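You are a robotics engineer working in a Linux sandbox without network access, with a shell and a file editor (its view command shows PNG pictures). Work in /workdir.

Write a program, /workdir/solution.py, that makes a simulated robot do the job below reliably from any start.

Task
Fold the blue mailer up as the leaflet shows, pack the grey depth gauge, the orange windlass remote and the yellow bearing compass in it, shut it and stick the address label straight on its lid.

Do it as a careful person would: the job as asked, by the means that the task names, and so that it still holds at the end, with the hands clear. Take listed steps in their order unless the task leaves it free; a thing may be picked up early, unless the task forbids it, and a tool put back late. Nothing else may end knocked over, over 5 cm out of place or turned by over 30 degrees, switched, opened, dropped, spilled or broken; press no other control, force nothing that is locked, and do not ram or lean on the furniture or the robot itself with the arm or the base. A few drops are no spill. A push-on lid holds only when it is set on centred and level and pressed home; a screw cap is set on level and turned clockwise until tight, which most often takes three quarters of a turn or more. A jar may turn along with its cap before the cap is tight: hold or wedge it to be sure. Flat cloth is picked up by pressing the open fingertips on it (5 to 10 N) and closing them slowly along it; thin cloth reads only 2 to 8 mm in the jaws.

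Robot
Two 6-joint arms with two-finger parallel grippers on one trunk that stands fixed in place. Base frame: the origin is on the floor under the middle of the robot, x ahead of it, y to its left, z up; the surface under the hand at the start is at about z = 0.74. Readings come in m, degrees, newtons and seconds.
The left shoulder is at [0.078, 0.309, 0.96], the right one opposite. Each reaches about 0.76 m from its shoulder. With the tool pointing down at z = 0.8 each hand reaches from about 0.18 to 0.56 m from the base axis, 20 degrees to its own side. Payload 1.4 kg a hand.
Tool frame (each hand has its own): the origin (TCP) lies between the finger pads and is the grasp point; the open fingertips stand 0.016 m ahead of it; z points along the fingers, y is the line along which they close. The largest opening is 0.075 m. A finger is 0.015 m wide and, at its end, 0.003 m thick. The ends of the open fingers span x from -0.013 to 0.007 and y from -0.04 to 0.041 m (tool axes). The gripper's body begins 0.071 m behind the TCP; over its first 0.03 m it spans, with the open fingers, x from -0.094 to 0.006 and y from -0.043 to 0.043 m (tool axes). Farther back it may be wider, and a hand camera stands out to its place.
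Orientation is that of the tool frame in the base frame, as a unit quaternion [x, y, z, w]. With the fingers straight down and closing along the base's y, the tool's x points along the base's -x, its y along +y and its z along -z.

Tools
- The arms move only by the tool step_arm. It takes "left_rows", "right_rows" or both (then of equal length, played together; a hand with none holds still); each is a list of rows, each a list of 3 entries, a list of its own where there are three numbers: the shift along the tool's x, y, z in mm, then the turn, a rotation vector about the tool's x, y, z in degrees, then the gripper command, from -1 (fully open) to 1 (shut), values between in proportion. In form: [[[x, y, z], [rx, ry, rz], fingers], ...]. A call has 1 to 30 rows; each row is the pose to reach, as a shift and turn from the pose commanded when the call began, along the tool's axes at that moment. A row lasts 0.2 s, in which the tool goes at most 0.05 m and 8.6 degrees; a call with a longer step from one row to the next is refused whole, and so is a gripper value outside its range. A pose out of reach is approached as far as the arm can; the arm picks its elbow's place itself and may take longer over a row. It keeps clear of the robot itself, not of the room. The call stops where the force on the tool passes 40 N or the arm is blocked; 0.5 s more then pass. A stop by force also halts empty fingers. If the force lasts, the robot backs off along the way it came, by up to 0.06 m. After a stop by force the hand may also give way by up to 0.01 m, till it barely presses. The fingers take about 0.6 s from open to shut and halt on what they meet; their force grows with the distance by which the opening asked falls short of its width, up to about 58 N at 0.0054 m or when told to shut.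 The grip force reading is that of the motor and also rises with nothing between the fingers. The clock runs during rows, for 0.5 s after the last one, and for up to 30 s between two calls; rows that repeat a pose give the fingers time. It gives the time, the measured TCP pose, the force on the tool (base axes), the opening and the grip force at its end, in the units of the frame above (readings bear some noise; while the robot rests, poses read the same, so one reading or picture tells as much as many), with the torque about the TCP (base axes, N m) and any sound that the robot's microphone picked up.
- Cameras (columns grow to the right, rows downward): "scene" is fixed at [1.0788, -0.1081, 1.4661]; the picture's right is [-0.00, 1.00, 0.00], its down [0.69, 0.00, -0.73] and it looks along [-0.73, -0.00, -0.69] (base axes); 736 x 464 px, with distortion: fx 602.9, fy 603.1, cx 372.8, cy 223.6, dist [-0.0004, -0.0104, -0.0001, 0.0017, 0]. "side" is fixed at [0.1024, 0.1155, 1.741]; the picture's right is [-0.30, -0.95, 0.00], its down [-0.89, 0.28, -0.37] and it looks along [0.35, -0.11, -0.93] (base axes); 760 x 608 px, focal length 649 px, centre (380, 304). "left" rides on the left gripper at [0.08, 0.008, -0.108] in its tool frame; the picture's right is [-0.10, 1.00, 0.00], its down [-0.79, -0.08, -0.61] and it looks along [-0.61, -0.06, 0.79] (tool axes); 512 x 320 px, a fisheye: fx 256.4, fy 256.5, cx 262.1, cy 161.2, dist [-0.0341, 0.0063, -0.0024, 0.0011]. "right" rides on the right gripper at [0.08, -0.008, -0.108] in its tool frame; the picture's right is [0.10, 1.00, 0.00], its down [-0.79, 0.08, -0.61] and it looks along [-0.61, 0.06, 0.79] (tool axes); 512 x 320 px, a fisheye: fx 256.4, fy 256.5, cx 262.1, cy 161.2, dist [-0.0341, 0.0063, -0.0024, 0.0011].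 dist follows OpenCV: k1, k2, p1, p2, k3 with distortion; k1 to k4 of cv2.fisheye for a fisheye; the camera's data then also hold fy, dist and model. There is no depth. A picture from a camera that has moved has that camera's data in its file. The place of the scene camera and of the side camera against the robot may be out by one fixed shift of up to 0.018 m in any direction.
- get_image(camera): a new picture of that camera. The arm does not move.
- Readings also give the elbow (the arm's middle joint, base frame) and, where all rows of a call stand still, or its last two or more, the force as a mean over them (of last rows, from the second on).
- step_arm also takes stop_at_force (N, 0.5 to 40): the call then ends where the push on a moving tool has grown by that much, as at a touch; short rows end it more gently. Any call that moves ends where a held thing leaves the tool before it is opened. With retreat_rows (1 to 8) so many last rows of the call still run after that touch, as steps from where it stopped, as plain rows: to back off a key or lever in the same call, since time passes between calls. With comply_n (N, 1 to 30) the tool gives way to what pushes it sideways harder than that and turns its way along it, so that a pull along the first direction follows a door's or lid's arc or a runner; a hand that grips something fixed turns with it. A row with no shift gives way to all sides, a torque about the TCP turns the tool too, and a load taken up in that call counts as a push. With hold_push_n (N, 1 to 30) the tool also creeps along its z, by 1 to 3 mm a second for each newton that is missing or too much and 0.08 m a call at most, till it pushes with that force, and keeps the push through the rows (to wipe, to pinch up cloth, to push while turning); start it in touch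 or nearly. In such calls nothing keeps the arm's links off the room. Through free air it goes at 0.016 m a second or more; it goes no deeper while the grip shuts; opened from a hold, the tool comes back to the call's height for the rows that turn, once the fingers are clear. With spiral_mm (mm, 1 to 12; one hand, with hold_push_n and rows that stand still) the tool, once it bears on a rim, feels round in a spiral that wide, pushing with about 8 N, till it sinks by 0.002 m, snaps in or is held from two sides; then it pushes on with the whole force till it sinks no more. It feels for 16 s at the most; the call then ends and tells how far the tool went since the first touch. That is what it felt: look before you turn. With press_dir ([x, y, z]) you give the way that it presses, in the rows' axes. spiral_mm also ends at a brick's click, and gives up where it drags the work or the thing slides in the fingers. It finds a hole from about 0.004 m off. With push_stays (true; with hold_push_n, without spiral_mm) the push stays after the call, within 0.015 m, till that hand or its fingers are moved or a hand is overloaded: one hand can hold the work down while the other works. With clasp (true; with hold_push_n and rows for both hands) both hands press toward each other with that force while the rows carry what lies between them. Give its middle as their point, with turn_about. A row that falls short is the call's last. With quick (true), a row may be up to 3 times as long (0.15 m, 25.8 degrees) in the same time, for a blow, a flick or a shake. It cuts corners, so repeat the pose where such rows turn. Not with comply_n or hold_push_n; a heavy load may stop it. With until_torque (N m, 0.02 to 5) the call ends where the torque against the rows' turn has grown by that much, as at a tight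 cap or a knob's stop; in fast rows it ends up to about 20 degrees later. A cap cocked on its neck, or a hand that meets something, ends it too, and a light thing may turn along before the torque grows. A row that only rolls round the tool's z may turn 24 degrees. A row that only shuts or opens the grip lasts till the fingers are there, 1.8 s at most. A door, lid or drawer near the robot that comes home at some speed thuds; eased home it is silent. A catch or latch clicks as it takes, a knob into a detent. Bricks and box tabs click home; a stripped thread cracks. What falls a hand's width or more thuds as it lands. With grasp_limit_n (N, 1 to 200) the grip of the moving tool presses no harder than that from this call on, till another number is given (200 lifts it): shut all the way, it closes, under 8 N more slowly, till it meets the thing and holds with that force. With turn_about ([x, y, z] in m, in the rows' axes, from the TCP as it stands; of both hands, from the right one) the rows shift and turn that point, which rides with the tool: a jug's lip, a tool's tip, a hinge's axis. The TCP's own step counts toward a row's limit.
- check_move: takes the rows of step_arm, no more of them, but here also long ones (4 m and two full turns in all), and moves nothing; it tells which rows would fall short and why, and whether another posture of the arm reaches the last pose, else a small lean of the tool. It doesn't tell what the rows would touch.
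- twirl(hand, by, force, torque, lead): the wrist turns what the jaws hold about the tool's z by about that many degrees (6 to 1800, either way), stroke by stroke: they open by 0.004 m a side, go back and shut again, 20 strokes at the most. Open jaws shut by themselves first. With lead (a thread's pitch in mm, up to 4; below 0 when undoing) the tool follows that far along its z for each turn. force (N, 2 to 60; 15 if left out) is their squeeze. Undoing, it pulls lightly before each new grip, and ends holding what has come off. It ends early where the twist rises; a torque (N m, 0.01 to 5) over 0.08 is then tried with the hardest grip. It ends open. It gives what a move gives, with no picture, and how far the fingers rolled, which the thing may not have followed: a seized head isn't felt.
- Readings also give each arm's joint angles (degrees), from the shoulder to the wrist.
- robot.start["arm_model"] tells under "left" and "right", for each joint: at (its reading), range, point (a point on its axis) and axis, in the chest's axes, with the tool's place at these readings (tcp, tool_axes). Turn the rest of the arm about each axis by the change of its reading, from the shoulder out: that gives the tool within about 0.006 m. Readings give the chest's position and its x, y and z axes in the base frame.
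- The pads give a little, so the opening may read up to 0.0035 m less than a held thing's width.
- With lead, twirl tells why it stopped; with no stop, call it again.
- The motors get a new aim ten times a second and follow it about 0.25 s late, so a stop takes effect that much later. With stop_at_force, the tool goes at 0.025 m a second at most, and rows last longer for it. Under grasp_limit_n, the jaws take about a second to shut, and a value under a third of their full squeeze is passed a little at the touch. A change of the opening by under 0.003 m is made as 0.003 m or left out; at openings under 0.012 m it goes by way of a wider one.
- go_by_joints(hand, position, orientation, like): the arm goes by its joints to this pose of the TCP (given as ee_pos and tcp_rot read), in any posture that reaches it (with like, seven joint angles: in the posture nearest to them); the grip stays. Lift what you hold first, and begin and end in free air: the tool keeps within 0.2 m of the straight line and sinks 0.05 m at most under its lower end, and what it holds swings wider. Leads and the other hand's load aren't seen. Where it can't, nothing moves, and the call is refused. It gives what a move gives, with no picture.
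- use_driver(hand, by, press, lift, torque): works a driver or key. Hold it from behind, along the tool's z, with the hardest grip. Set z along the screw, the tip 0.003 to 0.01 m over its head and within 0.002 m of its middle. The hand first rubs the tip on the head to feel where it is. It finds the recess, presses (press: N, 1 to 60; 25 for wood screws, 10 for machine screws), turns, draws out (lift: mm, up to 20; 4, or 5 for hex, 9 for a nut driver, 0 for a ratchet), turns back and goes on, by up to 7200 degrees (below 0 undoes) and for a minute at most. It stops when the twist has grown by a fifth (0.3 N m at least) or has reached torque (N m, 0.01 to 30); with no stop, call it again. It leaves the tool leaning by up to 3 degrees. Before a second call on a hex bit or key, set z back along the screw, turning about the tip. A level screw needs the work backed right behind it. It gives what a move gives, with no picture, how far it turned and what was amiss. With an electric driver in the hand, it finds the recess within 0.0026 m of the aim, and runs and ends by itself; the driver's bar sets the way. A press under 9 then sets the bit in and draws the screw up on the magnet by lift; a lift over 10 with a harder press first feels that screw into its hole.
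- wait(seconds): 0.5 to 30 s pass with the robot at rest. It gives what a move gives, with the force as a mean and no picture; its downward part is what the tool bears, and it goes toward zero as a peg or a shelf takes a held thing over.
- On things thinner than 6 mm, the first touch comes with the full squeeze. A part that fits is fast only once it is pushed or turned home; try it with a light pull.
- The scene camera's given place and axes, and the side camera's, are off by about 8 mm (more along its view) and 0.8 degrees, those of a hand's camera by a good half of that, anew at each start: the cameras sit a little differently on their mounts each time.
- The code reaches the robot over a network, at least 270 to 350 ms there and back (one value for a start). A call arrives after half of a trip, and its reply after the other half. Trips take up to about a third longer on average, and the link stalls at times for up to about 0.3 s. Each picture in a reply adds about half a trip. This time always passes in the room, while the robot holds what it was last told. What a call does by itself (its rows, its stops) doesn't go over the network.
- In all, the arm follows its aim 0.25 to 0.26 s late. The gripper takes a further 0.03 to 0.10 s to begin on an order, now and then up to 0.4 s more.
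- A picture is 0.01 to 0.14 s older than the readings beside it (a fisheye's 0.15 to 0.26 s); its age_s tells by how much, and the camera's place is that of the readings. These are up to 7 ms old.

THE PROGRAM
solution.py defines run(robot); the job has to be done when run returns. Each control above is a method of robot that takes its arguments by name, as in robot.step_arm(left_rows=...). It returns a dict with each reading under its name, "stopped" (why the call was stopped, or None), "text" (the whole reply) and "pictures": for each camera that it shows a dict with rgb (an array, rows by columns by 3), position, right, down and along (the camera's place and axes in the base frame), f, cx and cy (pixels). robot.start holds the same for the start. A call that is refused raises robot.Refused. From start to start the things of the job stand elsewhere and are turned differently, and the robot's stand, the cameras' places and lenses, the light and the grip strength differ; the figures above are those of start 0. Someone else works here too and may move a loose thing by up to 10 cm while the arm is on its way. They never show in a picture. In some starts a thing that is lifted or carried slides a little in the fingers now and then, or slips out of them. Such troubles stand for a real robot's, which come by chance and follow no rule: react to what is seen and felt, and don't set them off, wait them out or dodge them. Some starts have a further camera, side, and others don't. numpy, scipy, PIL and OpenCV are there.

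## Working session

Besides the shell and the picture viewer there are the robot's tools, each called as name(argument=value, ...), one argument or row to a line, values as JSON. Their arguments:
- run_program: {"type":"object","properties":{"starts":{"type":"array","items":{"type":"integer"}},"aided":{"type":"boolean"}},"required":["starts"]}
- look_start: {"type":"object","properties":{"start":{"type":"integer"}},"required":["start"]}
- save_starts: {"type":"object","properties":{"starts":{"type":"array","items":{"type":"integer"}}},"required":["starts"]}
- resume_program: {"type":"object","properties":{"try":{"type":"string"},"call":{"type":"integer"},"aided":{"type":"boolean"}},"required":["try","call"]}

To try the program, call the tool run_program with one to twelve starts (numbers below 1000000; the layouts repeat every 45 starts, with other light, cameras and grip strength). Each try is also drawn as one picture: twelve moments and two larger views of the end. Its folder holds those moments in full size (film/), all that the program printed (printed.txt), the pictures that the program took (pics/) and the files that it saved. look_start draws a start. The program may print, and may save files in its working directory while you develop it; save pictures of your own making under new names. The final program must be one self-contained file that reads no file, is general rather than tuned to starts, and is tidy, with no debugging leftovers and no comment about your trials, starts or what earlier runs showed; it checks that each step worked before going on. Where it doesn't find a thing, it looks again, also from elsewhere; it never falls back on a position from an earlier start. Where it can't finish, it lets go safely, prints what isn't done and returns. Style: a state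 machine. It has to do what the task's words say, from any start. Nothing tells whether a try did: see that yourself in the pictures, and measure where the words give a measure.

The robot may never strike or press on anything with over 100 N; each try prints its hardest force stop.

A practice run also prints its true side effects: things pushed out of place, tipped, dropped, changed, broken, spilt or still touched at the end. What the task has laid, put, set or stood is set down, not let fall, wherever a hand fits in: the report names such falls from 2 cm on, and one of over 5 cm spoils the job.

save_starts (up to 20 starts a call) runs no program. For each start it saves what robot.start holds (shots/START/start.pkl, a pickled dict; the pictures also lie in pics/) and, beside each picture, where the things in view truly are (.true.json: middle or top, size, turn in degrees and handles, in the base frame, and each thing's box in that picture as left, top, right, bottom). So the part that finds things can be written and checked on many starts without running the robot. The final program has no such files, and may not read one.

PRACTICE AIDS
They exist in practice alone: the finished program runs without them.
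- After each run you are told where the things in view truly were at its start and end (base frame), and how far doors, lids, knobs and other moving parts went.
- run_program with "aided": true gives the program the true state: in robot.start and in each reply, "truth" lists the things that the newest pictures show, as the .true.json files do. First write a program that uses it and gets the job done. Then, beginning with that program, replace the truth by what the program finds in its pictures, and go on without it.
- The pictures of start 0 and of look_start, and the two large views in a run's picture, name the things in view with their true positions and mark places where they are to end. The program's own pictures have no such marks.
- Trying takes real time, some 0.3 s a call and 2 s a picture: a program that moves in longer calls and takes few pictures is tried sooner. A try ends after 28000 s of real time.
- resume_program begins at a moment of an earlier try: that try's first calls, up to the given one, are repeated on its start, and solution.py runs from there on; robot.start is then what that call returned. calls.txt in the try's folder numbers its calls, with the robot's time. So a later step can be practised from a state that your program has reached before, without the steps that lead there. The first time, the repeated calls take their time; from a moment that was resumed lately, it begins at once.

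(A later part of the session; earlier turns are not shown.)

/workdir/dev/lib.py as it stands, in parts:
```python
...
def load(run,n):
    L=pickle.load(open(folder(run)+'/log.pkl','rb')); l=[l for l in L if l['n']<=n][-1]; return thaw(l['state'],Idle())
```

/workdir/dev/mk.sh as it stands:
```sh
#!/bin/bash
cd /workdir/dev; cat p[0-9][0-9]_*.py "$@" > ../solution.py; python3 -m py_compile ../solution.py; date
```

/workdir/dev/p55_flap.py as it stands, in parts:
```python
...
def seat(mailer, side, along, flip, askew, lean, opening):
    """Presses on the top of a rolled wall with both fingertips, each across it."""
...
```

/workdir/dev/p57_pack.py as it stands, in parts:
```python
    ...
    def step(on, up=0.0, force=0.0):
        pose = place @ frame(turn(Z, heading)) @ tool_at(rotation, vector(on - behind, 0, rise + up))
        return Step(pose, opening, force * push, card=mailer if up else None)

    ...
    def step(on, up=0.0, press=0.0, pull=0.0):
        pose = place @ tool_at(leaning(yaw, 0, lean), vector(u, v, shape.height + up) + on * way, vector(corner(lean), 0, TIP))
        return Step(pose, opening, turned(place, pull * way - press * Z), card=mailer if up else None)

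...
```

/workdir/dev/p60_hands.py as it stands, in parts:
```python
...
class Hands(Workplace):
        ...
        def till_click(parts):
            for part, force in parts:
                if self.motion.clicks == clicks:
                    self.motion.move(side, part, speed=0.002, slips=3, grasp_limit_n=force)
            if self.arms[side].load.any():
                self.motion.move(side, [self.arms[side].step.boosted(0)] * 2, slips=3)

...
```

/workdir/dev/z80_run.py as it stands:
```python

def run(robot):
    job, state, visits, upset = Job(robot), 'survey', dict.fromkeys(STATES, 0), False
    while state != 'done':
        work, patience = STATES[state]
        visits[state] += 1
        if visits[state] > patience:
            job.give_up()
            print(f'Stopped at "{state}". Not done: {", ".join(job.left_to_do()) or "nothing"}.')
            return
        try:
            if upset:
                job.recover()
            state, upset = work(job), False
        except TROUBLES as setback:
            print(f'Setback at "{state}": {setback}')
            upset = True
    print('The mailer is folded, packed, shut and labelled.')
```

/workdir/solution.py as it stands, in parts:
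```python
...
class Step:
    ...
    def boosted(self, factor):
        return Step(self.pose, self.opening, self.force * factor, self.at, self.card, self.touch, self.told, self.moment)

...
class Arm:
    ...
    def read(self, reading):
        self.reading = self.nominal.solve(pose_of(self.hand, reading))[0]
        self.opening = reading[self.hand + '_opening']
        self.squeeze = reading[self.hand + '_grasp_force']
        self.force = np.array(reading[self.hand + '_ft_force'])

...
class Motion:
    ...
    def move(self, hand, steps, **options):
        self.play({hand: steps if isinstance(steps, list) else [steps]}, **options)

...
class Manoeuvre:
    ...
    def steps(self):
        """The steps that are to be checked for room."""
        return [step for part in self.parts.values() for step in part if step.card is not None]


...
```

```bash
cd /workdir/dev; cat p55_flap.py; diff bak_c/p60_hands.py p60_hands.py
```

```text
# ---------------------------------------------------------------- ways to fold a flap
# Each of these builds a manoeuvre from a few numbers, or a stack of manoeuvres from arrays of them.

FINGER_RIM = np.array([(x, side * np.interp(-z, (-0.016, 0, 0.03, 0.055), (0.0025, 0.004, 0.012, 0.022)), z)
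                       for z in np.arange(TIP, -0.05, -0.003) for x in (0.007, z - 0.021) for side in (1, -1)])
CREASE_MOMENTS, TABLE_FRICTION = (0.6, 1.1), 0.6


def depth_inside(name, points, way=None):
    """How far points of the flat blank lie inside a panel, or how far it is from them to its outline along a way."""
    bounds = BOUNDS[NAMES.index(name)]
    bounds = bounds[size(bounds[:, :2]) > 0]
    depths = bounds[:, 2] - points[..., :2] @ bounds[:, :2].T
    if way is not None:
        depths = depths / np.maximum(way[..., :2] @ bounds[:, :2].T, 0.01)
    return depths.min(-1)


class Flap:
    """A panel's own frame: x runs out from its crease, y along the crease, z out of its inner face."""

    def __init__(self, mailer, name):
        _, point, axis, outline = PANELS[name]
        self.flat = frame(np.array([cross(Z, axis), -axis, Z]).T, point)
        self.frame, self.name = mailer.panel(name) @ self.flat, name
        self.axes, self.run = self.frame[:3, :3], -axis.sum()
        own = (outline - point[:2]) @ self.flat[:2, :2]
        self.length, self.moment = own[:, 0].max(), CREASE_MOMENTS[abs(axis).argmax()] * np.ptp(own[:, 1])
        self.middle = self.run * own[:, 1].mean()

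    def point(self, along, out, up=0.0):
        """along is the blank's u or v, whichever runs along the crease."""
        return carry(self.frame, vector(out, self.run * along, up))

    def folding(self, degrees):
        """The motion of the flap when it is folded further."""
        return hinge(self.frame[:3, 3], -self.axes[:, 1], degrees)

    def inside(self, along, out, way=None):
        return depth_inside(self.name, carry(self.flat, vector(out, self.run * along, 0)),
                            None if way is None else turned(self.flat, way))


def corner(lean):
    """The x of the fingertip's corner that leads when the tool leans about its y."""
    return 0.0005 - 0.0055 * np.tanh(lean / 3)


def sign(x):
    return np.where(x < 0, -1.0, 1.0)


def backed_off(pose, distance):
    return pose @ shift(0, 0, -distance)


def edge_pinch(mailer, name, along, flip, lean, top):
    """Lifts a flap by top degrees: one fingertip bears down on its crease while the other squeezes its edge."""
    flap, flip, press, rest = Flap(mailer.folded({name: 0}), name), sign(flip), 17, mailer.folds[name]
    span = flap.length * math.cos(math.radians(rest)) + 0.004
    touch = [n for n in NAMES if CARRIED[NAMES.index(n), NAMES.index(name)]]

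    def step(angle=0, out=0.0, tilt=0, height=0.0, force=0.0, share=0.0, told=None, card=None, opening=span):
        rotation = flap.axes @ turn(Y, math.degrees(CARD / span) + tilt) @ leaning(-90 * flip, 0, lean)
        foot = flap.point(along, opening - 0.005 + out, height - CARD / 2)
        pose = flap.folding(angle) @ tool_at(rotation, foot, vector(corner(lean), flip * opening / 2, TIP))
        at = carry(pose, vector(corner(lean), flip * opening * (share - 0.5), TIP))
        return Step(pose, opening, -force * Z, at, card, touch, told)

    if rest < 3:
        hover = step(0, 0.005, 3, 0.015, card=mailer)
        land = [step(0, 0.005, 3), step(0, 0.005, 3, 0, 2, 1), step(0, -0.001, 3, 0, 0.5, 1), step(force=3, share=0.5),
                step(force=press, share=0.15, card=mailer)]
    else:
        wide = min(span + 0.01, OPEN)
        hover = step(height=0.015 + flap.length * math.sin(math.radians(rest)), card=mailer, opening=wide)
        land = [step(0, 0, -2, 0.002, opening=wide), step(0, 0, -2, 0.002, press, card=mailer, opening=wide)]
    return Manoeuvre(
        liking=top / 60 - (lean / 50) ** 2, hover=[hover], land=land,
        squeeze=[step(force=press, share=0.15 * (rest < 3), told=span / 2)] * 3,
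        lift=[step(top * k / 12, force=press, told=span / 2, card=mailer if k % 6 == 0 else None) for k in range(1, 13)],
        leave=[step(top, force=press / 2, told=OPEN), step(top, told=OPEN, card=mailer),
               step(top, height=0.035 + 0.6 * flap.length * math.sin(math.radians(rest)), told=OPEN, card=mailer)])


def springs_to(top):
    """Where a crease comes to rest after it was held at top degrees for a while."""
    return 0.59 * top - 4


def bending(mailer, *legs):
    """The mailer's states on the way through these folds, each with the share of its full moment that each crease has."""
    rest, most, now, states = dict(mailer.folds), dict(mailer.folds), mailer.folds, []
    for leg in legs:
        count = 1 + int(max(abs(angle - now[name]) for name, angle in leg.items()) / 24)
        for share in np.arange(1, count + 1) / count:
            state = mailer.folded(now | {name: now[name] + share * (angle - now[name]) for name, angle in leg.items()})
            for name, angle in state.folds.items():
                most[name] = max(most[name], angle)
                rest[name] = min(max(rest[name], springs_to(most[name])), angle)
                state.efforts[name] = (angle - rest[name]) / 42
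            states.append(state)
        now = states[-1].folds
    return states


def crank(mailer, name, creases, fold, ease, press, along, out, slant, flip, gap=0.022):
    """Takes a flap by its faces and leads it through the states of fold and of ease, bearing down meanwhile.

    creases are those that bend, from the flap inward; the last one takes the downward push.
    """
    first, touch, heading = Flap(mailer, name), [name], turn(Z, slant)
    depth = np.clip(first.inside(along, out, heading[..., 0]), 0, 0.06)
    held = tool_at(heading @ turn(Y, 90) @ leaning(90 * sign(flip)), vector(out, first.run * along, 0))

    def step(state, loaded=True, opening=CARD, told=0, back=0.0):
        pose = Flap(state, name).frame @ backed_off(held, back)
        if not loaded:
            return Step(pose, opening, card=state, touch=touch, told=told)
        outer, root = Flap(state, creases[0]), Flap(state, creases[-1])
        at, foot = (f.point((pose[..., :3, 3] - f.frame[:3, 3]) @ f.axes[:, 1] * f.run, 0) for f in (outer, root))
        own, inner = (state.efforts[f.name] * f.moment for f in (outer, root))
        down = -press * max(state.efforts.values()) * Z
        return Step(pose, opening, (inner - own) / root.length * root.axes[:, 2] + down, at, state, touch, told,
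                    cross(foot - at, down) - own * outer.axes[:, 1])

    last = (fold + ease)[-1]
    return Manoeuvre(
        margins=[(first.inside(along, out) - 0.008) / 0.005, (0.045 - depth) / 0.015],
        hover=[Step(first.frame @ backed_off(held, depth + 0.014), gap, card=mailer)],
        enter=[step(mailer, False, gap, gap)], shut=[Step(first.frame @ held, CARD, told=0)] * 2,
        work=[step(state) for state in fold], ease=[step(state) for state in ease],
        leave=[step(last, False, gap, gap, back) for back in (0, 0, depth + 0.016)])


def bearing(flap, rotation, along, depth, clear=0.0):
    """The pose in which the shut fingers bear on a flap's edge or outer face, where they touch, a margin, and the
    way that their side runs there. They reach past the edge by depth, or as far as the table lets them."""
    local = flap.axes.T @ rotation
    past = local[..., 2, 2] < 0
    down = unit(vector(np.where(past, local[..., 0, 2], -1), 0, local[..., 2, 2] * past))
    away = vector(np.maximum(-down[..., 2], 1e-3), 0, np.minimum(down[..., 0], -0.05))
    rim = (FINGER_RIM - (0, 0, TIP)) @ np.swapaxes(local, -1, -2)

    def touching(reach):
        tip = vector(flap.length, flap.run * along, 0) + scaled(down, reach)
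        points = rim + tip[..., None, :]
        needed = np.minimum((-CARD / 2 - points[..., 2]) / away[..., 2:], (flap.length - points[..., 0]) / away[..., :1]).max(-1)
        return tip + scaled(away, needed + clear), needed

    (short, _), (tip, needed) = touching(depth - 0.008), touching(depth)
    ramp = turned(flap.axes, unit(tip - short))
    sunk = TABLE - 0.001 - carry(flap.frame, tip)[..., 2] - (rim @ flap.axes[2]).min(-1)
    pose = frame(position=scaled(ramp, np.maximum(sunk, 0) / np.minimum(ramp[..., 2], -0.3))) @ flap.frame @ tool_at(local, tip)
    contact = flap.point(along, flap.length - depth * np.clip(local[..., 2, 2] * 4, 0, 1))
    return pose, contact, np.minimum((-away[..., 2] - 0.3) / 0.35, (0.02 - needed) / 0.008), ramp


def crease_force(state, name, crease, contact):
    """The force at a point of a panel that just bends a crease."""
    flap, root = Flap(state, name), Flap(state, crease)
    lever = (contact - root.frame[:3, 3]) @ flap.axes[:, 0]
    return scaled(flap.axes[:, 2], root.moment / np.maximum(lever, 0.02))


def push(states, name, crease, along, depth, *angles):
    """Folds a crease through the states, the shut fingers behind a flap; angles are those of the tool at the start and end.

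    A flap that leads another crease curls up by itself unless the fingers come under it at a shallow slope.
    The front wall grows stiffer toward the end, where it bends its flat ears back against the side walls.
    """
    begin, end, touch, margins, ramps = np.array(angles[:3]), np.array(angles[3:]), [name], [], []
    folds = [state.folds[crease] for state in states]

    def step(state, clear=0.0, effort=0.0):
        share = (state.folds[crease] - folds[0]) / (max(folds) - folds[0])
        rotation = states[0].place[:3, :3] @ leaning(*(begin + share * (end - begin)))
        pose, contact, margin, ramp = bearing(Flap(state, name), rotation, along, depth, clear)
        margins.append(margin), ramps.append(ramp[..., 2])
        return Step(pose, 0, effort * crease_force(state, name, crease, contact), contact, state, touch)

    enter, leave = step(states[0], 0.006), step(states[-1], 0.008)
    fold = [step(state, 0, min(1, (angle - folds[0]) / 28) + (name == 'front') * max(0, angle - 135) / 7)
            for state, angle in zip(states[:-1], folds)]
    ease = [step(state, 0, (state.folds[crease] - folds[-1]) / (max(folds) - folds[-1]))
            for state in states[-3::-1] if state.folds[crease] > folds[-1]]
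    shallow = (ramps[0] + 0.92) / 0.16 if name != crease else 2
    return Manoeuvre(
        margins=[np.min(margins, 0), shallow], liking=-(abs(end - begin).sum(0) / 300) ** 2,
        hover=[Step(backed_off(enter.pose, depth + 0.014), 0, card=states[0], touch=touch)], enter=[enter], fold=fold,
        leave=ease + [leave, Step(backed_off(leave.pose, depth + 0.016), 0, card=states[-1], touch=touch)])


def wall_parts(side):
    return [side + part for part in (' outer', ' top', ' inner')]


def ears_of(side):
    return [side + ' front ear', side + ' back ear']


def roll(mailer, side, along, lean, tilt):
    """Rolls a raised side wall over the ears and squeezes it shut; one finger leads it and the other backs it.

    The leading fingertip first pushes close to the narrow top strip, so that both of the strip's creases give.
    Their springs then share the bend, which takes the tabs down into their slots.
    """
    outer, _, inner = parts = wall_parts(side)
    flip, base, gap = SIDE[side], Flap(mailer.folded({outer: 0}), outer), 0.034
    rest, touch = np.array([mailer.folds[name] for name in parts]), parts + ears_of(side)

    def state(folds):
        return mailer.folded(dict(zip(parts, folds)))

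    def turned_by(degrees):
        return base.axes @ turn(Y, degrees) @ leaning(-90 * flip, 0, lean)

    def leading(folds, out, push, opening=gap, clear=0.0):
        folds = np.maximum(folds, rest)
        card = state(folds)
        flap = Flap(card, inner)
        contact = flap.point(along, out, -CARD / 2 - clear)
        pose = tool_at(turned_by(np.maximum(tilt, min(112 - folds.sum(), 48))), contact,
                       vector(corner(lean), -flip * (opening / 2 + np.interp(folds.sum(), (150, 190), (0.003, 0.001))), TIP))
        return Step(pose, opening, push * unit(flap.axes[:, 2] - 0.3 * (folds.sum() > 160) * base.axes[:, 0]), contact, card, touch)

    def combing(height, share, folds, opening=gap, down=0.0, told=None, cant=0.0):
        back = base.point(along, CARD / 2, height - CARD / 2)
        pose = tool_at(turned_by(share * tilt - cant), back, vector(corner(lean), flip * opening / 2, TIP))
        return Step(pose, opening, -down * Z - 0.8 * (told is None) * base.axes[:, 0], None, state(folds), touch, told)

    enter, home, thick = leading(rest, 0.012, 0, 0.048, 0.007), (90, 85, 95), 0.0098
    bend = [leading((angle, 0, rest[2] + 3), 0.012, push, opening) for angle, push, opening in
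            ((0, 0, 0.048), (60, 0.4, 0.041), (75, 0.7, gap))]
    bend += [leading(folds, out, push) for folds, out, push in (
        ((90, 6, 28), 0.012, 2.2), ((90, 14, 36), 0.014, 3.9), ((90, 30, 42), 0.017, 3.5), ((90, 48, 45), 0.021, 2.9),
        ((90, 64, 48), 0.026, 2.4))]
    return Manoeuvre(
        liking=-((lean + 25) / 50) ** 2 - ((tilt - 24) / 25) ** 2 + 5 * along, snug=0.3,
        hover=[Step(backed_off(enter.pose, 0.035), enter.opening, card=mailer, touch=touch)], enter=[enter], bend=bend,
        comb=[combing(height, share, folds, down=down) for height, share, folds, down in (
            (0.047, 0.7, (90, 70, 48), 3), (0.042, 0.3, (90, 85, 48), 4), (0.03, 0, (90, 98, 50), 4), (0.015, 0, (90, 98, 58), 3))],
        squeeze=[combing(0.015, 0, folds, opening, 1, cant=1) for opening, folds in ((0.025, (90, 90, 75)), (0.017, home))],
        shut=[combing(0.015, 0, home, thick, told=0, cant=cant) for cant in (1, 1, 5, 5)],
        drag=[combing(height, 0, home, thick, down, 0, 2) for height, down in ((0.015, 0), (0.013, 8), (0.009, 14))],
        again=[combing(height, 0, home, 0.014, cant=1) for height in (0.012, 0.012, 0.018)],
        leave=[combing(height, 0, home, 0.026, told=0.026) for height in (0.012, 0.012, 0.09)])


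def palm_press(mailer, side, along, lean):
    """With a rolled wall between the fingers: leans the hand till its palm bears on the wall's top, and presses."""
    base, flip = Flap(mailer.folded({side + ' outer': 0}), side + ' outer'), SIDE[side]
    home, touch = mailer.folded(dict(zip(wall_parts(side), (90, 85, 95)))), wall_parts(side) + ears_of(side)

    def step(above, opening=0.0098, told=0, down=0.0, cant=1, card=None):
        back = base.point(along, CARD / 2, 0.0685 + above - (TIP + 0.071) * np.cos(np.radians(lean)))
        pose = tool_at(base.axes @ turn(Y, -cant) @ leaning(-90 * flip, 0, lean), back, vector(corner(lean), flip * opening / 2, TIP))
        return Step(pose, opening, -down * Z, carry(pose, (0.006, 0, -0.071)), card, touch, told)

    return Manoeuvre(
        liking=20 * along + lean / 100, snug=0.5, enter=[step(0.012, 0.014, 0.014, card=home)], shut=[step(0.008)] * 2,
        press=[step(0.003, down=8), step(0, down=18), step(-0.002, down=26)],
        rock=[step(-0.002, down=24, cant=cant) for cant in (5, 9, 1)],
        leave=[step(0.004), step(0.004, 0.026, 0.026), step(0.004, 0.026, 0.026), step(0.08, 0.026, 0.026, card=home)])


def seat(mailer, side, along, flip, askew, lean, opening):
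    """Presses on the top of a rolled wall with both fingertips, each across it."""
    touch = wall_parts(side) + ears_of(side)
    ridge = Flap(mailer, side + ' top').point(along, 0.0045, -CARD / 2)
    rotation = mailer.place[:3, :3] @ leaning(90 * sign(flip) + askew, 0, lean)

    def step(up=0.0, force=0.0):
        return Step(tool_at(rotation, ridge + up * Z), opening, -force * Z, None, mailer, touch)

    return Manoeuvre(
        liking=-(askew / 25) ** 2 - (lean / 20) ** 2 - (along / 0.03) ** 2 + 8 * opening,
        hover=[step(0.02)], enter=[step(0.002)], work=[step(0, 6), step(-0.001, 18), step(-0.002, 28)], leave=[step(), step(0.03)])


def bear_down(states, pushes, press, u, v, yaw, lean, opening):
    """Holds the mailer down with both fingertips on one of the panels that lie flat through all the states.

    Only the friction under the fingertips keeps the worker's pushes from swivelling the mailer about them.
    """
    flat = np.all([state.frames()[:, 2, 2] > 0.99 for state in states], 0)
    panels = [name for name in ('floor', 'back', 'lid', 'left outer', 'right outer') if flat[NAMES.index(name)]]
    pose = states[0].place @ tool_at(leaning(yaw, 0, lean), vector(u, v, CARD), vector(corner(lean), 0, TIP))
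    across = scaled(turned(turn(Z, yaw), Y)[..., :2], opening / 2 + 0.002)
    tips = vector(u, v) + np.array([across, -across])
    inside = np.max([depth_inside(name, tips).min(0) for name in panels], 0)
    swivel = np.max([abs(cross(step.at - pose[..., :3, 3], step.force)[..., 2] + step.moment[2])
                     for step in pushes if step.force[2] > -0.7 * size(step.force)], 0, initial=0)
    return Manoeuvre(
        margins=[(inside - 0.003) / 0.006, 2 - 2 * swivel / (TABLE_FRICTION * press * opening / 2)], liking=-0.1 * (abs(v) > 0.1),
        hover=[Step(shift(0, 0, 0.025) @ pose, opening, card=states[0])], enter=[Step(pose, opening)], shut=[],
        work=[Step(pose, opening, -press * Z, card=state, touch=panels) for state in states],
        leave=[Step(pose, opening), Step(shift(0, 0, 0.025) @ pose, opening, card=states[-1])])


def wall_grip(states, side, press, along, depth, lean, flip):
    """Takes the mailer by a finished wall, and carries it or holds it down through the states."""
    first, last = states[0], states[-1]
    if side == 'front':
        touch, thick, yaw, spot = [side], CARD, 0, vector(-0.0625, along, 0.07 - depth)
    else:
        touch = wall_parts(side) + ears_of(side)
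        thick, yaw, spot = 0.0095, 90, vector(along, SIDE[side] * 0.1, 0.07 - depth)
    held = tool_at(leaning(yaw + 90 * sign(flip), 0, lean), spot)

    def step(card, opening=thick, told=0, up=0.0, down=0.0):
        return Step(card.place @ shift(0, 0, up) @ held, opening, -down * Z, None, card, touch, told)

    return Manoeuvre(
        liking=-(lean / 60) ** 2,
        hover=[step(first, 0.03, 0.03, depth + 0.02)], enter=[step(first, 0.03, 0.03)], shut=[step(first)] * 2,
        work=[step(state, down=press) for state in states],
        leave=[step(last), step(last, 0.03, 0.03), step(last, 0.03, 0.03), step(last, 0.03, 0.03, depth + 0.02)])


def stroke(mailer, name, crease, top, end, press, *grip, gap=0.022):
    """Cranks a crease to top degrees by a flap, and eases it back to end."""
    states = bending(mailer, {crease: top}, {crease: end})
    count = 1 + int(np.argmax([state.folds[crease] for state in states]))
    return crank(mailer, name, [crease], states[:count], states[count:], press, *grip, gap=gap)
13a14
> PALM_PRESS = [(0.014, 0.03), (-50, -45)]
441,442c442,444
<         for again, light in (([], 6), ([(steps['again'], 6)], 11)):
<             for part, force in again + [(steps['shut'][:2], 50), (steps['shut'][2:], 50)] + [([step] * 2, light) for step in steps['drag']]:
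---
> 
>         def till_click(parts):
>             for part, force in parts:
444a447,457
>             if self.arms[side].load.any():
>                 self.motion.move(side, [self.arms[side].step.boosted(0)] * 2, slips=3)
> 
>         for again, light in (([], 6), ([(steps['again'], 6)], 11)):
>             till_click(again + [(steps['shut'][:2], 50), (steps['shut'][2:], 50)] + [([step] * 2, light) for step in steps['drag']])
>         if self.motion.clicks == clicks:
>             palm = self.plan(Errand(side, lambda *p: palm_press(self.mailer, side, *p), PALM_PRESS), self.posture(OTHER[side]))
>             if palm.margin > 0:
>                 loosen, steps = steps['again'], palm()
>                 self.motion.move(side, loosen + steps['enter'], speed=0.006, rate=3, slips=3)
>                 till_click([(steps['shut'], 25)] + [([step] * 2, 6) for step in steps['press']] + [([step] * 2, 20) for step in steps['rock']])
```

```bash
cd /workdir/dev; sed -n 425,475p p60_hands.py; grep -n "cramped" p*.py; grep -n "def drag" -A32 p57_pack.py; diff bak_c/p70_job.py p70_job.py; ls -dlt --time-style=full-iso /workdir/tries/082* 2>/dev/null | head -20; ls /workdir
```

```text
        self.unsure = {outer: (0, 70), inner: (0, 80)}
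        self.motion.move(side, steps['enter'], speed=0.004)
        self.motion.move(side, steps['fold'], speed=0.008)
        self.motion.wait(4)
        self.motion.move(side, steps['leave'], speed=0.015)
        self.verify(side, {outer: 45, inner: self.mailer.folds[inner] + 2})

    def roll_side(self, side):
        outer, top, inner = wall_parts(side)
        steps = self.begin([[self.rolling(side)]], self.bearing_down(), {outer: 3, inner: 3})[1]
        self.unsure, clicks = {outer: (30, 90), inner: (10, 110)}, self.motion.clicks
        self.motion.move(side, steps['enter'] + steps['bend'][:3], speed=0.01, grasp_limit_n=200)
        self.motion.follow({side: steps['bend'][3:]}, 0.004, speed=0.006, slips=3)
        self.mailer = self.mailer.folded({top: 54})
        self.motion.follow({side: steps['comb']}, 0.004, speed=0.006, slips=3)
        self.motion.wait(8)
        self.motion.follow({side: steps['squeeze']}, 0.003, speed=0.004, slips=3)

        def till_click(parts):
            for part, force in parts:
                if self.motion.clicks == clicks:
                    self.motion.move(side, part, speed=0.002, slips=3, grasp_limit_n=force)
            if self.arms[side].load.any():
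                self.motion.move(side, [self.arms[side].step.boosted(0)] * 2, slips=3)

        for again, light in (([], 6), ([(steps['again'], 6)], 11)):
            till_click(again + [(steps['shut'][:2], 50), (steps['shut'][2:], 50)] + [([step] * 2, light) for step in steps['drag']])
        if self.motion.clicks == clicks:
            palm = self.plan(Errand(side, lambda *p: palm_press(self.mailer, side, *p), PALM_PRESS), self.posture(OTHER[side]))
            if palm.margin > 0:
                loosen, steps = steps['again'], palm()
                self.motion.move(side, loosen + steps['enter'], speed=0.006, rate=3, slips=3)
                till_click([(steps['shut'], 25)] + [([step] * 2, 6) for step in steps['press']] + [([step] * 2, 20) for step in steps['rock']])
        self.motion.move(side, steps['leave'], speed=0.012, slips=3, grasp_limit_n=200)
        self.check_lock(side, clicks)

    def seat_side(self, side):
        clicks, options = self.motion.clicks, either(hands_for(side), lambda *p: seat(self.mailer, side, *p), SEAT)
        worker, steps = self.begin(options, doubts={side + ' outer': 2})
        self.unsure = {side + ' outer': (30, 90), side + ' inner': (10, 110)}
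        self.motion.move(worker.hand, steps['enter'], speed=0.008)
        for step in steps['work']:
            self.motion.move(worker.hand, [step] * 2, speed=0.003)
        self.motion.move(worker.hand, steps['leave'], speed=0.01)
        self.check_lock(side, clicks)

    def check_lock(self, side, clicks):
        """Takes a wall as locked if its tabs have clicked, and else measures how it stands."""
        standing = dict(zip(wall_parts(side), (90, 82, 98)))
        if self.motion.clicks == clicks:
            self.verify(side, standing)
p60_hands.py:60:        self.cramped = 0        # how often in a row no room was found; then other spots and closer shaves are tried
p60_hands.py:139:        wish = self.wish + bool(self.cramped) * self.random.uniform(-1, 1, 3) * (0.04, 0.05, 25)
p60_hands.py:223:        self.cramped = 0 if margin > max(0.05 - 0.15 * self.cramped, -0.55) else self.cramped + 1
p60_hands.py:224:        if self.cramped:
p60_hands.py:261:                self.cramped = 1
p60_hands.py:323:        if self.hoist and not self.cramped:
p60_hands.py:330:        if self.hoist and self.cramped:
p70_job.py:126:            self.cramped = 1
p70_job.py:228:            self.cramped = 1
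53:def drag(mailer, shape, place, heading, length, u, v, opening, yaw, lean):
54-    """Draws an item along a heading of its own by both fingertips, which bear on its top."""
55-    way, across = turn(Z, heading)[:, 0], scaled(turned(turn(Z, yaw), Y)[..., :2], opening / 2 + 0.002)
56-    inside = (1 - size((vector(u, v) + np.array([across, -across])) / shape.half).max(0)) * shape.half.min()
57-
58-    def step(on, up=0.0, press=0.0, pull=0.0):
59-        pose = place @ tool_at(leaning(yaw, 0, lean), vector(u, v, shape.height + up) + on * way, vector(corner(lean), 0, TIP))
60-        return Step(pose, opening, turned(place, pull * way - press * Z), card=mailer if up else None)
61-
62-    return Manoeuvre(
63-        margins=[inside / 0.008], liking=5 * opening - (lean / 80) ** 2 - 20 * abs(u * way[1] - v * way[0]),
64-        hover=[step(0, 0.02)], enter=[step(0, 0.003), step(0), step(0, 0, 11)],
65-        work=[step(share * length, 0, 11, 7) for share in (0.25, 0.5, 0.75, 1)],
66-        leave=[step(length, 0, 6), step(length), step(length, 0.005), step(length, 0.03)])
67-
68-
69-def lay(mailer, shape, place, grip, cant, drop=0.09):
70-    """Lowers an item to its place, canted about its length, and lets it go."""
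71-    width = 2 * shape.half[1]
72-    pose = place @ hinge(vector(0, -sign(cant) * shape.half[1], 0), X, cant) @ grip
73-    free = shift(*(mailer.place[:3, 0] * -0.005)) @ pose
74-    return Manoeuvre(
75-        liking=-(cant / 20) ** 2, hover=[Step(shift(0, 0, drop) @ free, width, card=mailer, told=0)],
76-        lower=[Step(shift(0, 0, up) @ free, width, card=mailer, told=0) for up in (0.05, 0.025)],
77-        land=[Step(shift(0, 0, 0.006) @ pose, width, told=0), Step(pose, width, -2 * Z, told=0)],
78-        leave=[Step(pose, width + 0.005, card=mailer)] * 2
79-        + [Step(shift(0, 0, up) @ free, width + 0.005, card=mailer) for up in (0.035, 0.08)])
80-
81-
82-def fetching(fetch, bring):
83-    """A manoeuvre at a loose thing and one at the mailer, as one."""
84-    for step in fetch.steps:
85-        step.loose = True
5c5,7
< RAKING = {0.03: [EITHER, (-8, 8), (-8, 8), (-50, 50)], 0.0: [EITHER, (-90, 90), (-58, 58), (-45, 45)]}  # by opening
---
> MOVING = [(rake, [0.03], [EITHER, (-8, 8), (-8, 8), (-50, 50)]),
>           (drag, [], [(-0.03, 0.03), (-0.02, 0.02), (0.012, 0.05), (-180, 180), (-60, 60)]),
>           (rake, [0.0], [EITHER, (-90, 90), (-58, 58), (-45, 45)])]
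295,296c297,298
<         def raking(*p):
<             return rake(self.mailer, shape, self.places[name], *p)
---
>         def moving(how, *p):
>             return how(self.mailer, shape, self.places[name], *p)
301c303
<         errands = [Errand('left', functools.partial(raking, heading, end.numbers[0], opening), bounds)
---
>         errands = [Errand('left', functools.partial(moving, how, heading, end.numbers[0], *opening), bounds)
303c305
<                    for opening, bounds in RAKING.items()]
---
>                    for how, opening, bounds in MOVING]
511a514,516
>         if self.tries['label']:
>             self.pin_label(steps['lower'][-1].pose @ inverse(self.grip))
>         self.tries['label'] += 1
512a518
>         self.let_go()
514a521,530
>     def pin_label(self, held):
>         """Has the left hand hold the label's far end down, so that it cannot come away with the finger under it."""
>         place = shift(*(held[:2, 3]), TABLE + LABEL_SPOT[2]) @ frame(turn(Z, yaw_of(held)))
>         helper = self.plan(Errand('left', lambda *p: dab(self.mailer, place, [0.02], *p), [(-180, 180), (-45, 45)]), self.posture('right'))
>         if helper.margin > 0.1:
>             steps = helper()
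>             self.travel('left', steps['hover'][0].pose, steps['hover'][0].told)
>             self.motion.move('left', steps['work'][:4], speed=0.012)
>             self.letting_go = 'left', steps['work'][4:] + steps['leave']
> 
521,522c537,539
<             print('The label is not on the lid.')
<             return 'peel the label'
---
>             print('The label is not on the lid; it may have stuck to a finger.')
>             self.carrier = 'right'
>             return 'lay the label'
524c541,545
<         worker, steps = self.begin(either(('right', 'left'), lambda *p: dab(self.mailer, self.mailer.place @ on_lid, *p), [EITHER, (-30, 30)]))
---
> 
>         def dabbing(flip, lean):
>             return dab(self.mailer, self.mailer.place @ on_lid, LABEL_DABS, 90 + 90 * sign(flip), lean)
> 
>         worker, steps = self.begin(either(('right', 'left'), dabbing, [EITHER, (-30, 30)]))
__pycache__
dev
dev_bak_060
dev_bak_063
dev_bak_070
keep
pics
runs
shots
solution.py
start0
v
```

```bash
cd /workdir/dev; python3 - <<'E'
import re
s=open('p55_flap.py').read()
a=s.index('def palm_press'); b=s.index('def seat(')
open('p55_flap.py','w').write(s[:a]+s[b:])
s=open('p60_hands.py').read()
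s=s.replace("PALM_PRESS = [(0.014, 0.03), (-50, -45)]\n","")
a=s.index("\n        def till_click(parts):"); b=s.index("        self.motion.move(side, steps['leave'], speed=0.012, slips=3, grasp_limit_n=200)")
s=s[:a]+'''        for again, light in (([], 6), ([(steps['again'], 6)], 11)):
            for part, force in again + [(steps['shut'][:2], 50), (steps['shut'][2:], 50)] + [([step] * 2, light) for step in steps['drag']]:
                if self.motion.clicks == clicks:
                    self.motion.move(side, part, speed=0.002, slips=3, grasp_limit_n=force)
            if self.arms[side].load.any():
                self.motion.move(side, [self.arms[side].step.boosted(0)] * 2, slips=3)
'''+s[b:]
open('p60_hands.py','w').write(s)
s=open('p57_pack.py').read()
s=s.replace("step(0), step(0, 0, 11)]","step(0), step(0, 0, 9)]").replace("step(share * length, 0, 11, 7)","step(share * length, 0, 9, 4)").replace("leave=[step(length, 0, 6), step(length), step(length, 0.005)","leave=[step(length, 0, 5), step(length), step(length, 0.005)")
open('p57_pack.py','w').write(s)
s=open('z80_run.py').read()
s=s.replace("if visits[state] > patience:","if visits[state] > patience or job.cramped > MOST_CRAMPED:")
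s=s.replace("\n\ndef run(robot):","MOST_CRAMPED = 9\n\n\ndef run(robot):",1)
open('z80_run.py','w').write(s)
E
diff bak_c/p60_hands.py p60_hands.py; diff bak_c/p55_flap.py p55_flap.py; ./mk.sh z80_run.py; tail -50 ../solution.py; python3 -m pyflakes ../solution.py 2>&1 | head; cp ../solution.py ../keep/final_d.py; grep -n "def boosted" -A6 p*.py; grep -n "self.load\b\|self.step\b" p*.py
```

```text
444a445,446
>             if self.arms[side].load.any():
>                 self.motion.move(side, [self.arms[side].step.boosted(0)] * 2, slips=3)
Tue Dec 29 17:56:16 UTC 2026
        self.check_lid()
        return 'shut the lid'

    def clear_away(self):
        for hand in SIDE:
            self.park(hand)
        return 'done'


# state: (what it does, how often it may be entered)
STATES = {
    'survey': (Job.survey, 4),
    'find the things': (Job.find_things, 4),
    'crease the flaps': (Job.crease_flaps, 18),
    'lift the back': (Job.lift_back, 8),
    'fold the front': (Job.fold_front, 14),
    'fold the ears': (Job.fold_ears, 14),
    'hoist the back': (Job.hoist_back, 12),
    'lock the walls': (Job.lock_walls, 24),
    'fetch an item': (Job.fetch_item, 34),
    'lay the item': (Job.lay_item, 12),
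    'fold the lid flaps': (Job.fold_lid_flaps, 14),
    'shut the lid': (Job.shut_lid, 18),
    'press the lid': (Job.press_lid, 3),
    'open the lid': (Job.open_lid, 7),
    'peel the label': (Job.peel_label, 5),
    'lay the label': (Job.lay_label, 4),
    'press the label': (Job.press_label, 4),
    'clear away': (Job.clear_away, 3),
}
MOST_CRAMPED = 9


def run(robot):
    job, state, visits, upset = Job(robot), 'survey', dict.fromkeys(STATES, 0), False
    while state != 'done':
        work, patience = STATES[state]
        visits[state] += 1
        if visits[state] > patience or job.cramped > MOST_CRAMPED:
            job.give_up()
            print(f'Stopped at "{state}". Not done: {", ".join(job.left_to_do()) or "nothing"}.')
            return
        try:
            if upset:
                job.recover()
            state, upset = work(job), False
        except TROUBLES as setback:
            print(f'Setback at "{state}": {setback}')
            upset = True
    print('The mailer is folded, packed, shut and labelled.')
python3.13: No module named pyflakes
p40_arm.py:41:    def boosted(self, factor):
p40_arm.py-42-        return Step(self.pose, self.opening, self.force * factor, self.at, self.card, self.touch, self.told, self.moment)
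p40_arm.py-43-
p40_arm.py-44-    def moved(self, m):
p40_arm.py-45-        m = np.eye(4) if self.loose else m
p40_arm.py-46-        return Step(m @ self.pose, self.opening, turned(m, self.force), carry(m, self.at), self.card, self.touch, self.told,
p40_arm.py-47-                    turned(m, self.moment))
p40_arm.py:64:        self.seen, self.trim, self.heading, self.load, self.bias = np.zeros((5, 6))
p40_arm.py:65:        self.goal, self.step, self.adrift = self.reading.copy(), None, False
p40_arm.py:99:        self.goal, self.load = goal, load
p40_arm.py:104:        self.heading, self.load = np.zeros((2, 6))
```

```bash
cd /workdir/dev; sed -n 55,110p p40_arm.py; grep -n "\.step = \|\.step," p*.py; for r in ../runs/078* ../runs/082*; do echo $r $(grep -c "no room\|No room" $r/printed.txt); done
```

```text
    """One arm: what it was last told, and how its readings relate to where it truly is."""

    def __init__(self, hand, reading):
        self.hand = hand
        self.nominal, self.true = Linkage(hand), Linkage(hand)
        self.read(reading)
        self.aim, self.grip = self.reading.copy(), self.opening
        self.errors = np.array([np.zeros(6), SAG])
        self.mount = np.eye(4)
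        self.seen, self.trim, self.heading, self.load, self.bias = np.zeros((5, 6))
        self.goal, self.step, self.adrift = self.reading.copy(), None, False

    def read(self, reading):
        self.reading = self.nominal.solve(pose_of(self.hand, reading))[0]
        self.opening = reading[self.hand + '_opening']
        self.squeeze = reading[self.hand + '_grasp_force']
        self.force = np.array(reading[self.hand + '_ft_force'])

    def error(self, q):
        """How far the joints truly are from these readings: by a fixed amount, and by the weight on each."""
        return self.errors[0] + self.errors[1] * gravity_torque(self.nominal.frames(q)) + self.seen

    def joints_at(self, q):
        return q + self.error(q)

    def reading_at(self, joints):
        return joints - self.error(joints - self.errors[0])

    @property
    def joints(self):
        return self.joints_at(self.reading)

    @property
    def pose(self):
        return self.true.tool(self.joints)

    @property
    def meant(self):
        """The true pose that the arm was last sent to."""
        return self.true.tool(self.joints_at(self.goal))

    def row(self, goal, load, opening):
        """The aim that brings the joints to goal against their friction and a load."""
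        self.heading = np.where(abs(goal - self.goal) > 0.02, np.sign(goal - self.goal), self.heading)
        self.goal, self.load = goal, load
        return np.clip(goal + load + self.trim + FRICTION * self.heading, JOINT_LOW + 0.3, JOINT_HIGH - 0.3), opening

    def resync(self):
        self.aim, self.goal = self.reading.copy(), self.reading.copy()
        self.heading, self.load = np.zeros((2, 6))
        self.adrift = True


class Motion:
    """Plays steps on the robot and keeps both arms' state."""

p40_arm.py:65:        self.goal, self.step, self.adrift = self.reading.copy(), None, False
p40_arm.py:188:            self.arms[hand].step = path[-1]
../runs/078_start112 0
../runs/078_start113 0
../runs/078_start114 0
../runs/078_start115 1
../runs/078_start116 0
../runs/078_start117 0
../runs/078_start118 0
../runs/078_start119 0
../runs/078_start120 0
../runs/078_start121 0
../runs/078_start122 0
../runs/078_start123 0
../runs/082_start124 0
../runs/082_start125 0
../runs/082_start126 23
../runs/082_start127 0
../runs/082_start128 0
../runs/082_start129 22
../runs/082_start130 0
../runs/082_start131 0
../runs/082_start132 0
../runs/082_start133 0
../runs/082_start134 0
../runs/082_start135 0
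```

run_program(
  starts=[136,137,138,139,140,141,142,143,144,145,146,147],
)

```text
start 136: the program ran to its end; ended at 2113 s after 905 calls; force stops 0; side effects: none; picture: runs/086_start136/film.png
truly, at the start (base frame, m): blue mailer middle [0.36, -0.071, 0.741], turned -67.0 degrees; grey depth gauge middle [0.622, 0.229, 0.758], turned -95.0 degrees; blue mailer inside top [0.363, -0.069, 0.743], turned -67.0 degrees; orange windlass remote middle [0.532, 0.233, 0.758], turned -88.0 degrees; yellow bearing compass middle [0.447, 0.236, 0.758], turned -92.0 degrees; address label middle [0.508, -0.39, 0.815], turned -100.0 degrees; blue mailer right front ear middle [0.323, -0.225, 0.741], turned to -0.0 degrees (shut 90.0, open 0.0); blue mailer right outer wall middle [0.413, -0.197, 0.741], turned to 0.0 degrees (shut 90.0, open 0.0); blue mailer right wall top middle [0.428, -0.231, 0.741], turned to 0.0 degrees (shut 90.0, open 0.0); blue mailer front wall middle [0.273, -0.108, 0.741], turned to 0.0 degrees (shut 90.0, open 0.0); blue mailer right inner wall middle [0.442, -0.264, 0.741], turned to 0.0 degrees (shut 90.0, open 0.0); blue mailer right back ear middle [0.496, -0.152, 0.741], turned to 0.0 degrees (shut 90.0, open 0.0); blue mailer back wall middle [0.447, -0.034, 0.741], turned to -0.0 degrees (shut 90.0, open 0.0); blue mailer left front ear middle [0.224, 0.01, 0.741], turned to -0.0 degrees (shut 90.0, open 0.0); blue mailer right lid wing middle [0.58, -0.105, 0.741], turned to 0.0 degrees (shut 90.0, open 0.0); blue mailer left outer wall middle [0.306, 0.055, 0.741], turned to 0.0 degrees (shut 90.0, open 0.0)
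truly, at the end (base frame, m): blue mailer middle [0.32, 0.005, 0.741], turned -102.0 degrees; grey depth gauge middle [0.337, 0.056, 0.752], turned 171.0 degrees; blue mailer inside top [0.324, 0.005, 0.743], turned -102.0 degrees; orange windlass remote middle [0.325, -0.006, 0.752], turned 175.0 degrees; yellow bearing compass middle [0.319, -0.059, 0.752], turned 137.0 degrees; address label middle [0.311, -0.015, 0.808], turned -102.0 degrees; blue mailer right wall top middle [0.298, -0.092, 0.809], turned to 81.0 degrees (shut 90.0, open 0.0); blue mailer left wall top middle [0.341, 0.103, 0.809], turned to 82.2 degrees (shut 90.0, open 0.0); label feeder middle [0.546, -0.396, 0.777], turned -100.0 degrees; blue mailer left front ear middle [0.307, 0.111, 0.774], turned to 89.5 degrees (shut 90.0, open 0.0); blue mailer right back ear middle [0.331, -0.099, 0.773], turned to 89.6 degrees (shut 90.0, open 0.0); blue mailer left outer wall middle [0.342, 0.107, 0.775], turned to 89.6 degrees (shut 90.0, open 0.0); blue mailer right outer wall middle [0.298, -0.096, 0.775], turned to 89.7 degrees (shut 90.0, open 0.0); blue mailer left inner wall middle [0.34, 0.1, 0.776], turned to 97.2 degrees (shut 90.0, open 0.0); blue mailer right inner wall middle [0.299, -0.089, 0.777], turned to 98.3 degrees (shut 90.0, open 0.0); blue mailer right lid wing middle [0.301, -0.085, 0.781], turned to 89.1 degrees (shut 90.0, open 0.0)
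truly, parts that move: blue mailer right front ear turns from 90 (shut) to 0 (open) degrees: -0 at the start, -16.7 to 146.4 on the way, 89.6 at the end; blue mailer right outer wall turns from 90 (shut) to 0 (open) degrees: 0 at the start, -0.1 to 90.4 on the way, 89.7 at the end; blue mailer right wall top turns from 90 (shut) to 0 (open) degrees: 0 at the start, -0.3 to 99.5 on the way, 81 at the end; blue mailer front wall turns from 90 (shut) to 0 (open) degrees: 0 at the start, 0 to 142.4 on the way, 89.2 at the end; blue mailer right inner wall turns from 90 (shut) to 0 (open) degrees: 0 at the start, 0 to 98.6 on the way, 98.3 at the end; blue mailer right back ear turns from 90 (shut) to 0 (open) degrees: 0 at the start, 0 to 148.3 on the way, 89.6 at the end; blue mailer back wall turns from 90 (shut) to 0 (open) degrees: -0 at the start, -0.1 to 91.1 on the way, 91.1 at the end; blue mailer left front ear turns from 90 (shut) to 0 (open) degrees: -0 at the start, -5.2 to 146.4 on the way, 89.5 at the end
The mailer is folded, packed, shut and labelled.

start 137: the program ran to its end; ended at 2278 s after 998 calls; force stops 0; side effects: none; picture: runs/086_start137/film.png
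truly, at the start (base frame, m): blue mailer middle [0.243, -0.123, 0.741], turned -90.0 degrees; grey depth gauge middle [0.534, 0.19, 0.758], turned -93.0 degrees; blue mailer inside top [0.247, -0.123, 0.743], turned -90.0 degrees; orange windlass remote middle [0.444, 0.19, 0.758], turned -86.0 degrees; yellow bearing compass middle [0.359, 0.19, 0.758], turned -90.0 degrees; address label middle [0.424, -0.416, 0.815], turned -108.0 degrees; blue mailer right back ear middle [0.337, -0.25, 0.741], turned to 0.0 degrees (shut 90.0, open 0.0); blue mailer back wall middle [0.338, -0.123, 0.741], turned to -0.0 degrees (shut 90.0, open 0.0); blue mailer right outer wall middle [0.244, -0.26, 0.741], turned to 0.0 degrees (shut 90.0, open 0.0); blue mailer right lid wing middle [0.433, -0.24, 0.741], turned to 0.0 degrees (shut 90.0, open 0.0); blue mailer right wall top middle [0.244, -0.297, 0.741], turned to 0.0 degrees (shut 90.0, open 0.0); blue mailer lid middle [0.432, -0.123, 0.741], turned to -0.0 degrees (shut 90.0, open 0.0); blue mailer right inner wall middle [0.244, -0.333, 0.741], turned to 0.0 degrees (shut 90.0, open 0.0); blue mailer left inner wall middle [0.242, 0.087, 0.741], turned to 0.0 degrees (shut 90.0, open 0.0); blue mailer left wall top middle [0.243, 0.051, 0.741], turned to 0.0 degrees (shut 90.0, open 0.0); blue mailer left back ear middle [0.336, 0.005, 0.741], turned to 0.0 degrees (shut 90.0, open 0.0)
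truly, at the end (base frame, m): blue mailer middle [0.353, -0.027, 0.741], turned -89.0 degrees; grey depth gauge middle [0.356, 0.027, 0.752], turned -178.0 degrees; blue mailer inside top [0.357, -0.027, 0.743], turned -89.0 degrees; orange windlass remote middle [0.352, -0.027, 0.752], turned 1.0 degrees; yellow bearing compass middle [0.361, -0.086, 0.752], turned -153.0 degrees; address label middle [0.348, -0.048, 0.808], turned -89.0 degrees; label feeder middle [0.46, -0.428, 0.777], turned -108.0 degrees; blue mailer right wall top middle [0.354, -0.127, 0.809], turned to 81.9 degrees (shut 90.0, open 0.0); teal crew t-shirt middle [0.522, 0.406, 0.774], its own corners (two of the hem, then the upper outer ends) [[0.488, 0.295, 0.751], [0.579, 0.401, 0.746], [0.565, 0.414, 0.758], [0.448, 0.367, 0.745]], the middle of its top edge [0.551, 0.469, 0.749], 19% lying open; blue mailer right outer wall middle [0.354, -0.131, 0.775], turned to 89.6 degrees (shut 90.0, open 0.0); blue mailer right front ear middle [0.32, -0.128, 0.774], turned to 89.6 degrees (shut 90.0, open 0.0); white washing basket middle [0.53, 0.398, 0.77], turned 0.0 degrees; blue mailer right inner wall middle [0.354, -0.124, 0.776], turned to 97.4 degrees (shut 90.0, open 0.0); instrument board middle [0.449, 0.19, 0.744], turned -90.0 degrees; blue mailer right lid wing middle [0.355, -0.119, 0.781], turned to 91.3 degrees (shut 90.0, open 0.0); blue mailer right back ear middle [0.387, -0.127, 0.773], turned to 89.6 degrees (shut 90.0, open 0.0)
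truly, parts that move: blue mailer right back ear turns from 90 (shut) to 0 (open) degrees: 0 at the start, 0 to 148.3 on the way, 89.6 at the end; blue mailer back wall turns from 90 (shut) to 0 (open) degrees: -0 at the start, -0.1 to 91.1 on the way, 91.1 at the end; blue mailer right outer wall turns from 90 (shut) to 0 (open) degrees: 0 at the start, -0.1 to 90.4 on the way, 89.6 at the end; blue mailer right lid wing turns from 90 (shut) to 0 (open) degrees: 0 at the start, 0 to 155.8 on the way, 91.3 at the end; blue mailer right wall top turns from 90 (shut) to 0 (open) degrees: 0 at the start, -0.2 to 99.6 on the way, 81.9 at the end; blue mailer lid turns from 90 (shut) to 0 (open) degrees: -0 at the start, -1.5 to 91.2 on the way, 91.1 at the end; blue mailer right inner wall turns from 90 (shut) to 0 (open) degrees: 0 at the start, 0 to 98.8 on the way, 97.4 at the end; blue mailer left inner wall turns from 90 (shut) to 0 (open) degrees: 0 at the start, 0 to 104.6 on the way, 97.3 at the end
Setback at "fold the lid flaps": no free way for the left hand
The mailer is folded, packed, shut and labelled.

start 138: the program ran to its end; ended at 2191 s after 933 calls; force stops 1, the hardest at 40 N; side effects: none; picture: runs/086_start138/film.png
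truly, at the start (base frame, m): blue mailer middle [0.36, -0.063, 0.741], turned -63.0 degrees; grey depth gauge middle [0.557, 0.264, 0.758], turned -98.0 degrees; blue mailer inside top [0.364, -0.061, 0.743], turned -63.0 degrees; orange windlass remote middle [0.467, 0.272, 0.758], turned -91.0 degrees; yellow bearing compass middle [0.382, 0.28, 0.758], turned -95.0 degrees; address label middle [0.463, -0.362, 0.815], turned -107.0 degrees; blue mailer front wall middle [0.276, -0.105, 0.741], turned to 0.0 degrees (shut 90.0, open 0.0); blue mailer right front ear middle [0.334, -0.219, 0.741], turned to -0.0 degrees (shut 90.0, open 0.0); blue mailer right outer wall middle [0.422, -0.185, 0.741], turned to 0.0 degrees (shut 90.0, open 0.0); blue mailer left front ear middle [0.22, 0.009, 0.741], turned to -0.0 degrees (shut 90.0, open 0.0); blue mailer right wall top middle [0.438, -0.218, 0.741], turned to 0.0 degrees (shut 90.0, open 0.0); teal crew t-shirt middle [0.572, 0.506, 0.774], its own corners (two of the hem, then the upper outer ends) [[0.538, 0.395, 0.751], [0.629, 0.501, 0.746], [0.615, 0.514, 0.758], [0.498, 0.467, 0.745]], the middle of its top edge [0.601, 0.569, 0.749], 19% lying open; blue mailer back wall middle [0.446, -0.02, 0.741], turned to -0.0 degrees (shut 90.0, open 0.0); blue mailer left outer wall middle [0.299, 0.06, 0.741], turned to 0.0 degrees (shut 90.0, open 0.0); blue mailer right inner wall middle [0.454, -0.251, 0.741], turned to 0.0 degrees (shut 90.0, open 0.0); blue mailer right back ear middle [0.501, -0.135, 0.741], turned to 0.0 degrees (shut 90.0, open 0.0)
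truly, at the end (base frame, m): blue mailer middle [0.342, 0.005, 0.741], turned -91.0 degrees; grey depth gauge middle [0.348, 0.062, 0.752], turned 180.0 degrees; blue mailer inside top [0.346, 0.005, 0.743], turned -91.0 degrees; orange windlass remote middle [0.349, 0.008, 0.752], turned -3.0 degrees; yellow bearing compass middle [0.355, -0.054, 0.752], turned -66.0 degrees; address label middle [0.339, -0.017, 0.808], turned -90.0 degrees; label feeder middle [0.5, -0.373, 0.777], turned -107.0 degrees; instrument board middle [0.472, 0.272, 0.744], turned -95.0 degrees; blue mailer left wall top middle [0.343, 0.105, 0.809], turned to 83.9 degrees (shut 90.0, open 0.0); blue mailer right wall top middle [0.341, -0.095, 0.809], turned to 80.0 degrees (shut 90.0, open 0.0); blue mailer left outer wall middle [0.343, 0.109, 0.775], turned to 89.6 degrees (shut 90.0, open 0.0); blue mailer left front ear middle [0.308, 0.106, 0.774], turned to 89.5 degrees (shut 90.0, open 0.0); blue mailer left inner wall middle [0.343, 0.102, 0.776], turned to 95.5 degrees (shut 90.0, open 0.0); blue mailer left lid wing middle [0.343, 0.096, 0.781], turned to 92.9 degrees (shut 90.0, open 0.0); blue mailer left back ear middle [0.376, 0.105, 0.773], turned to 89.6 degrees (shut 90.0, open 0.0); blue mailer right outer wall middle [0.341, -0.098, 0.775], turned to 89.7 degrees (shut 90.0, open 0.0)
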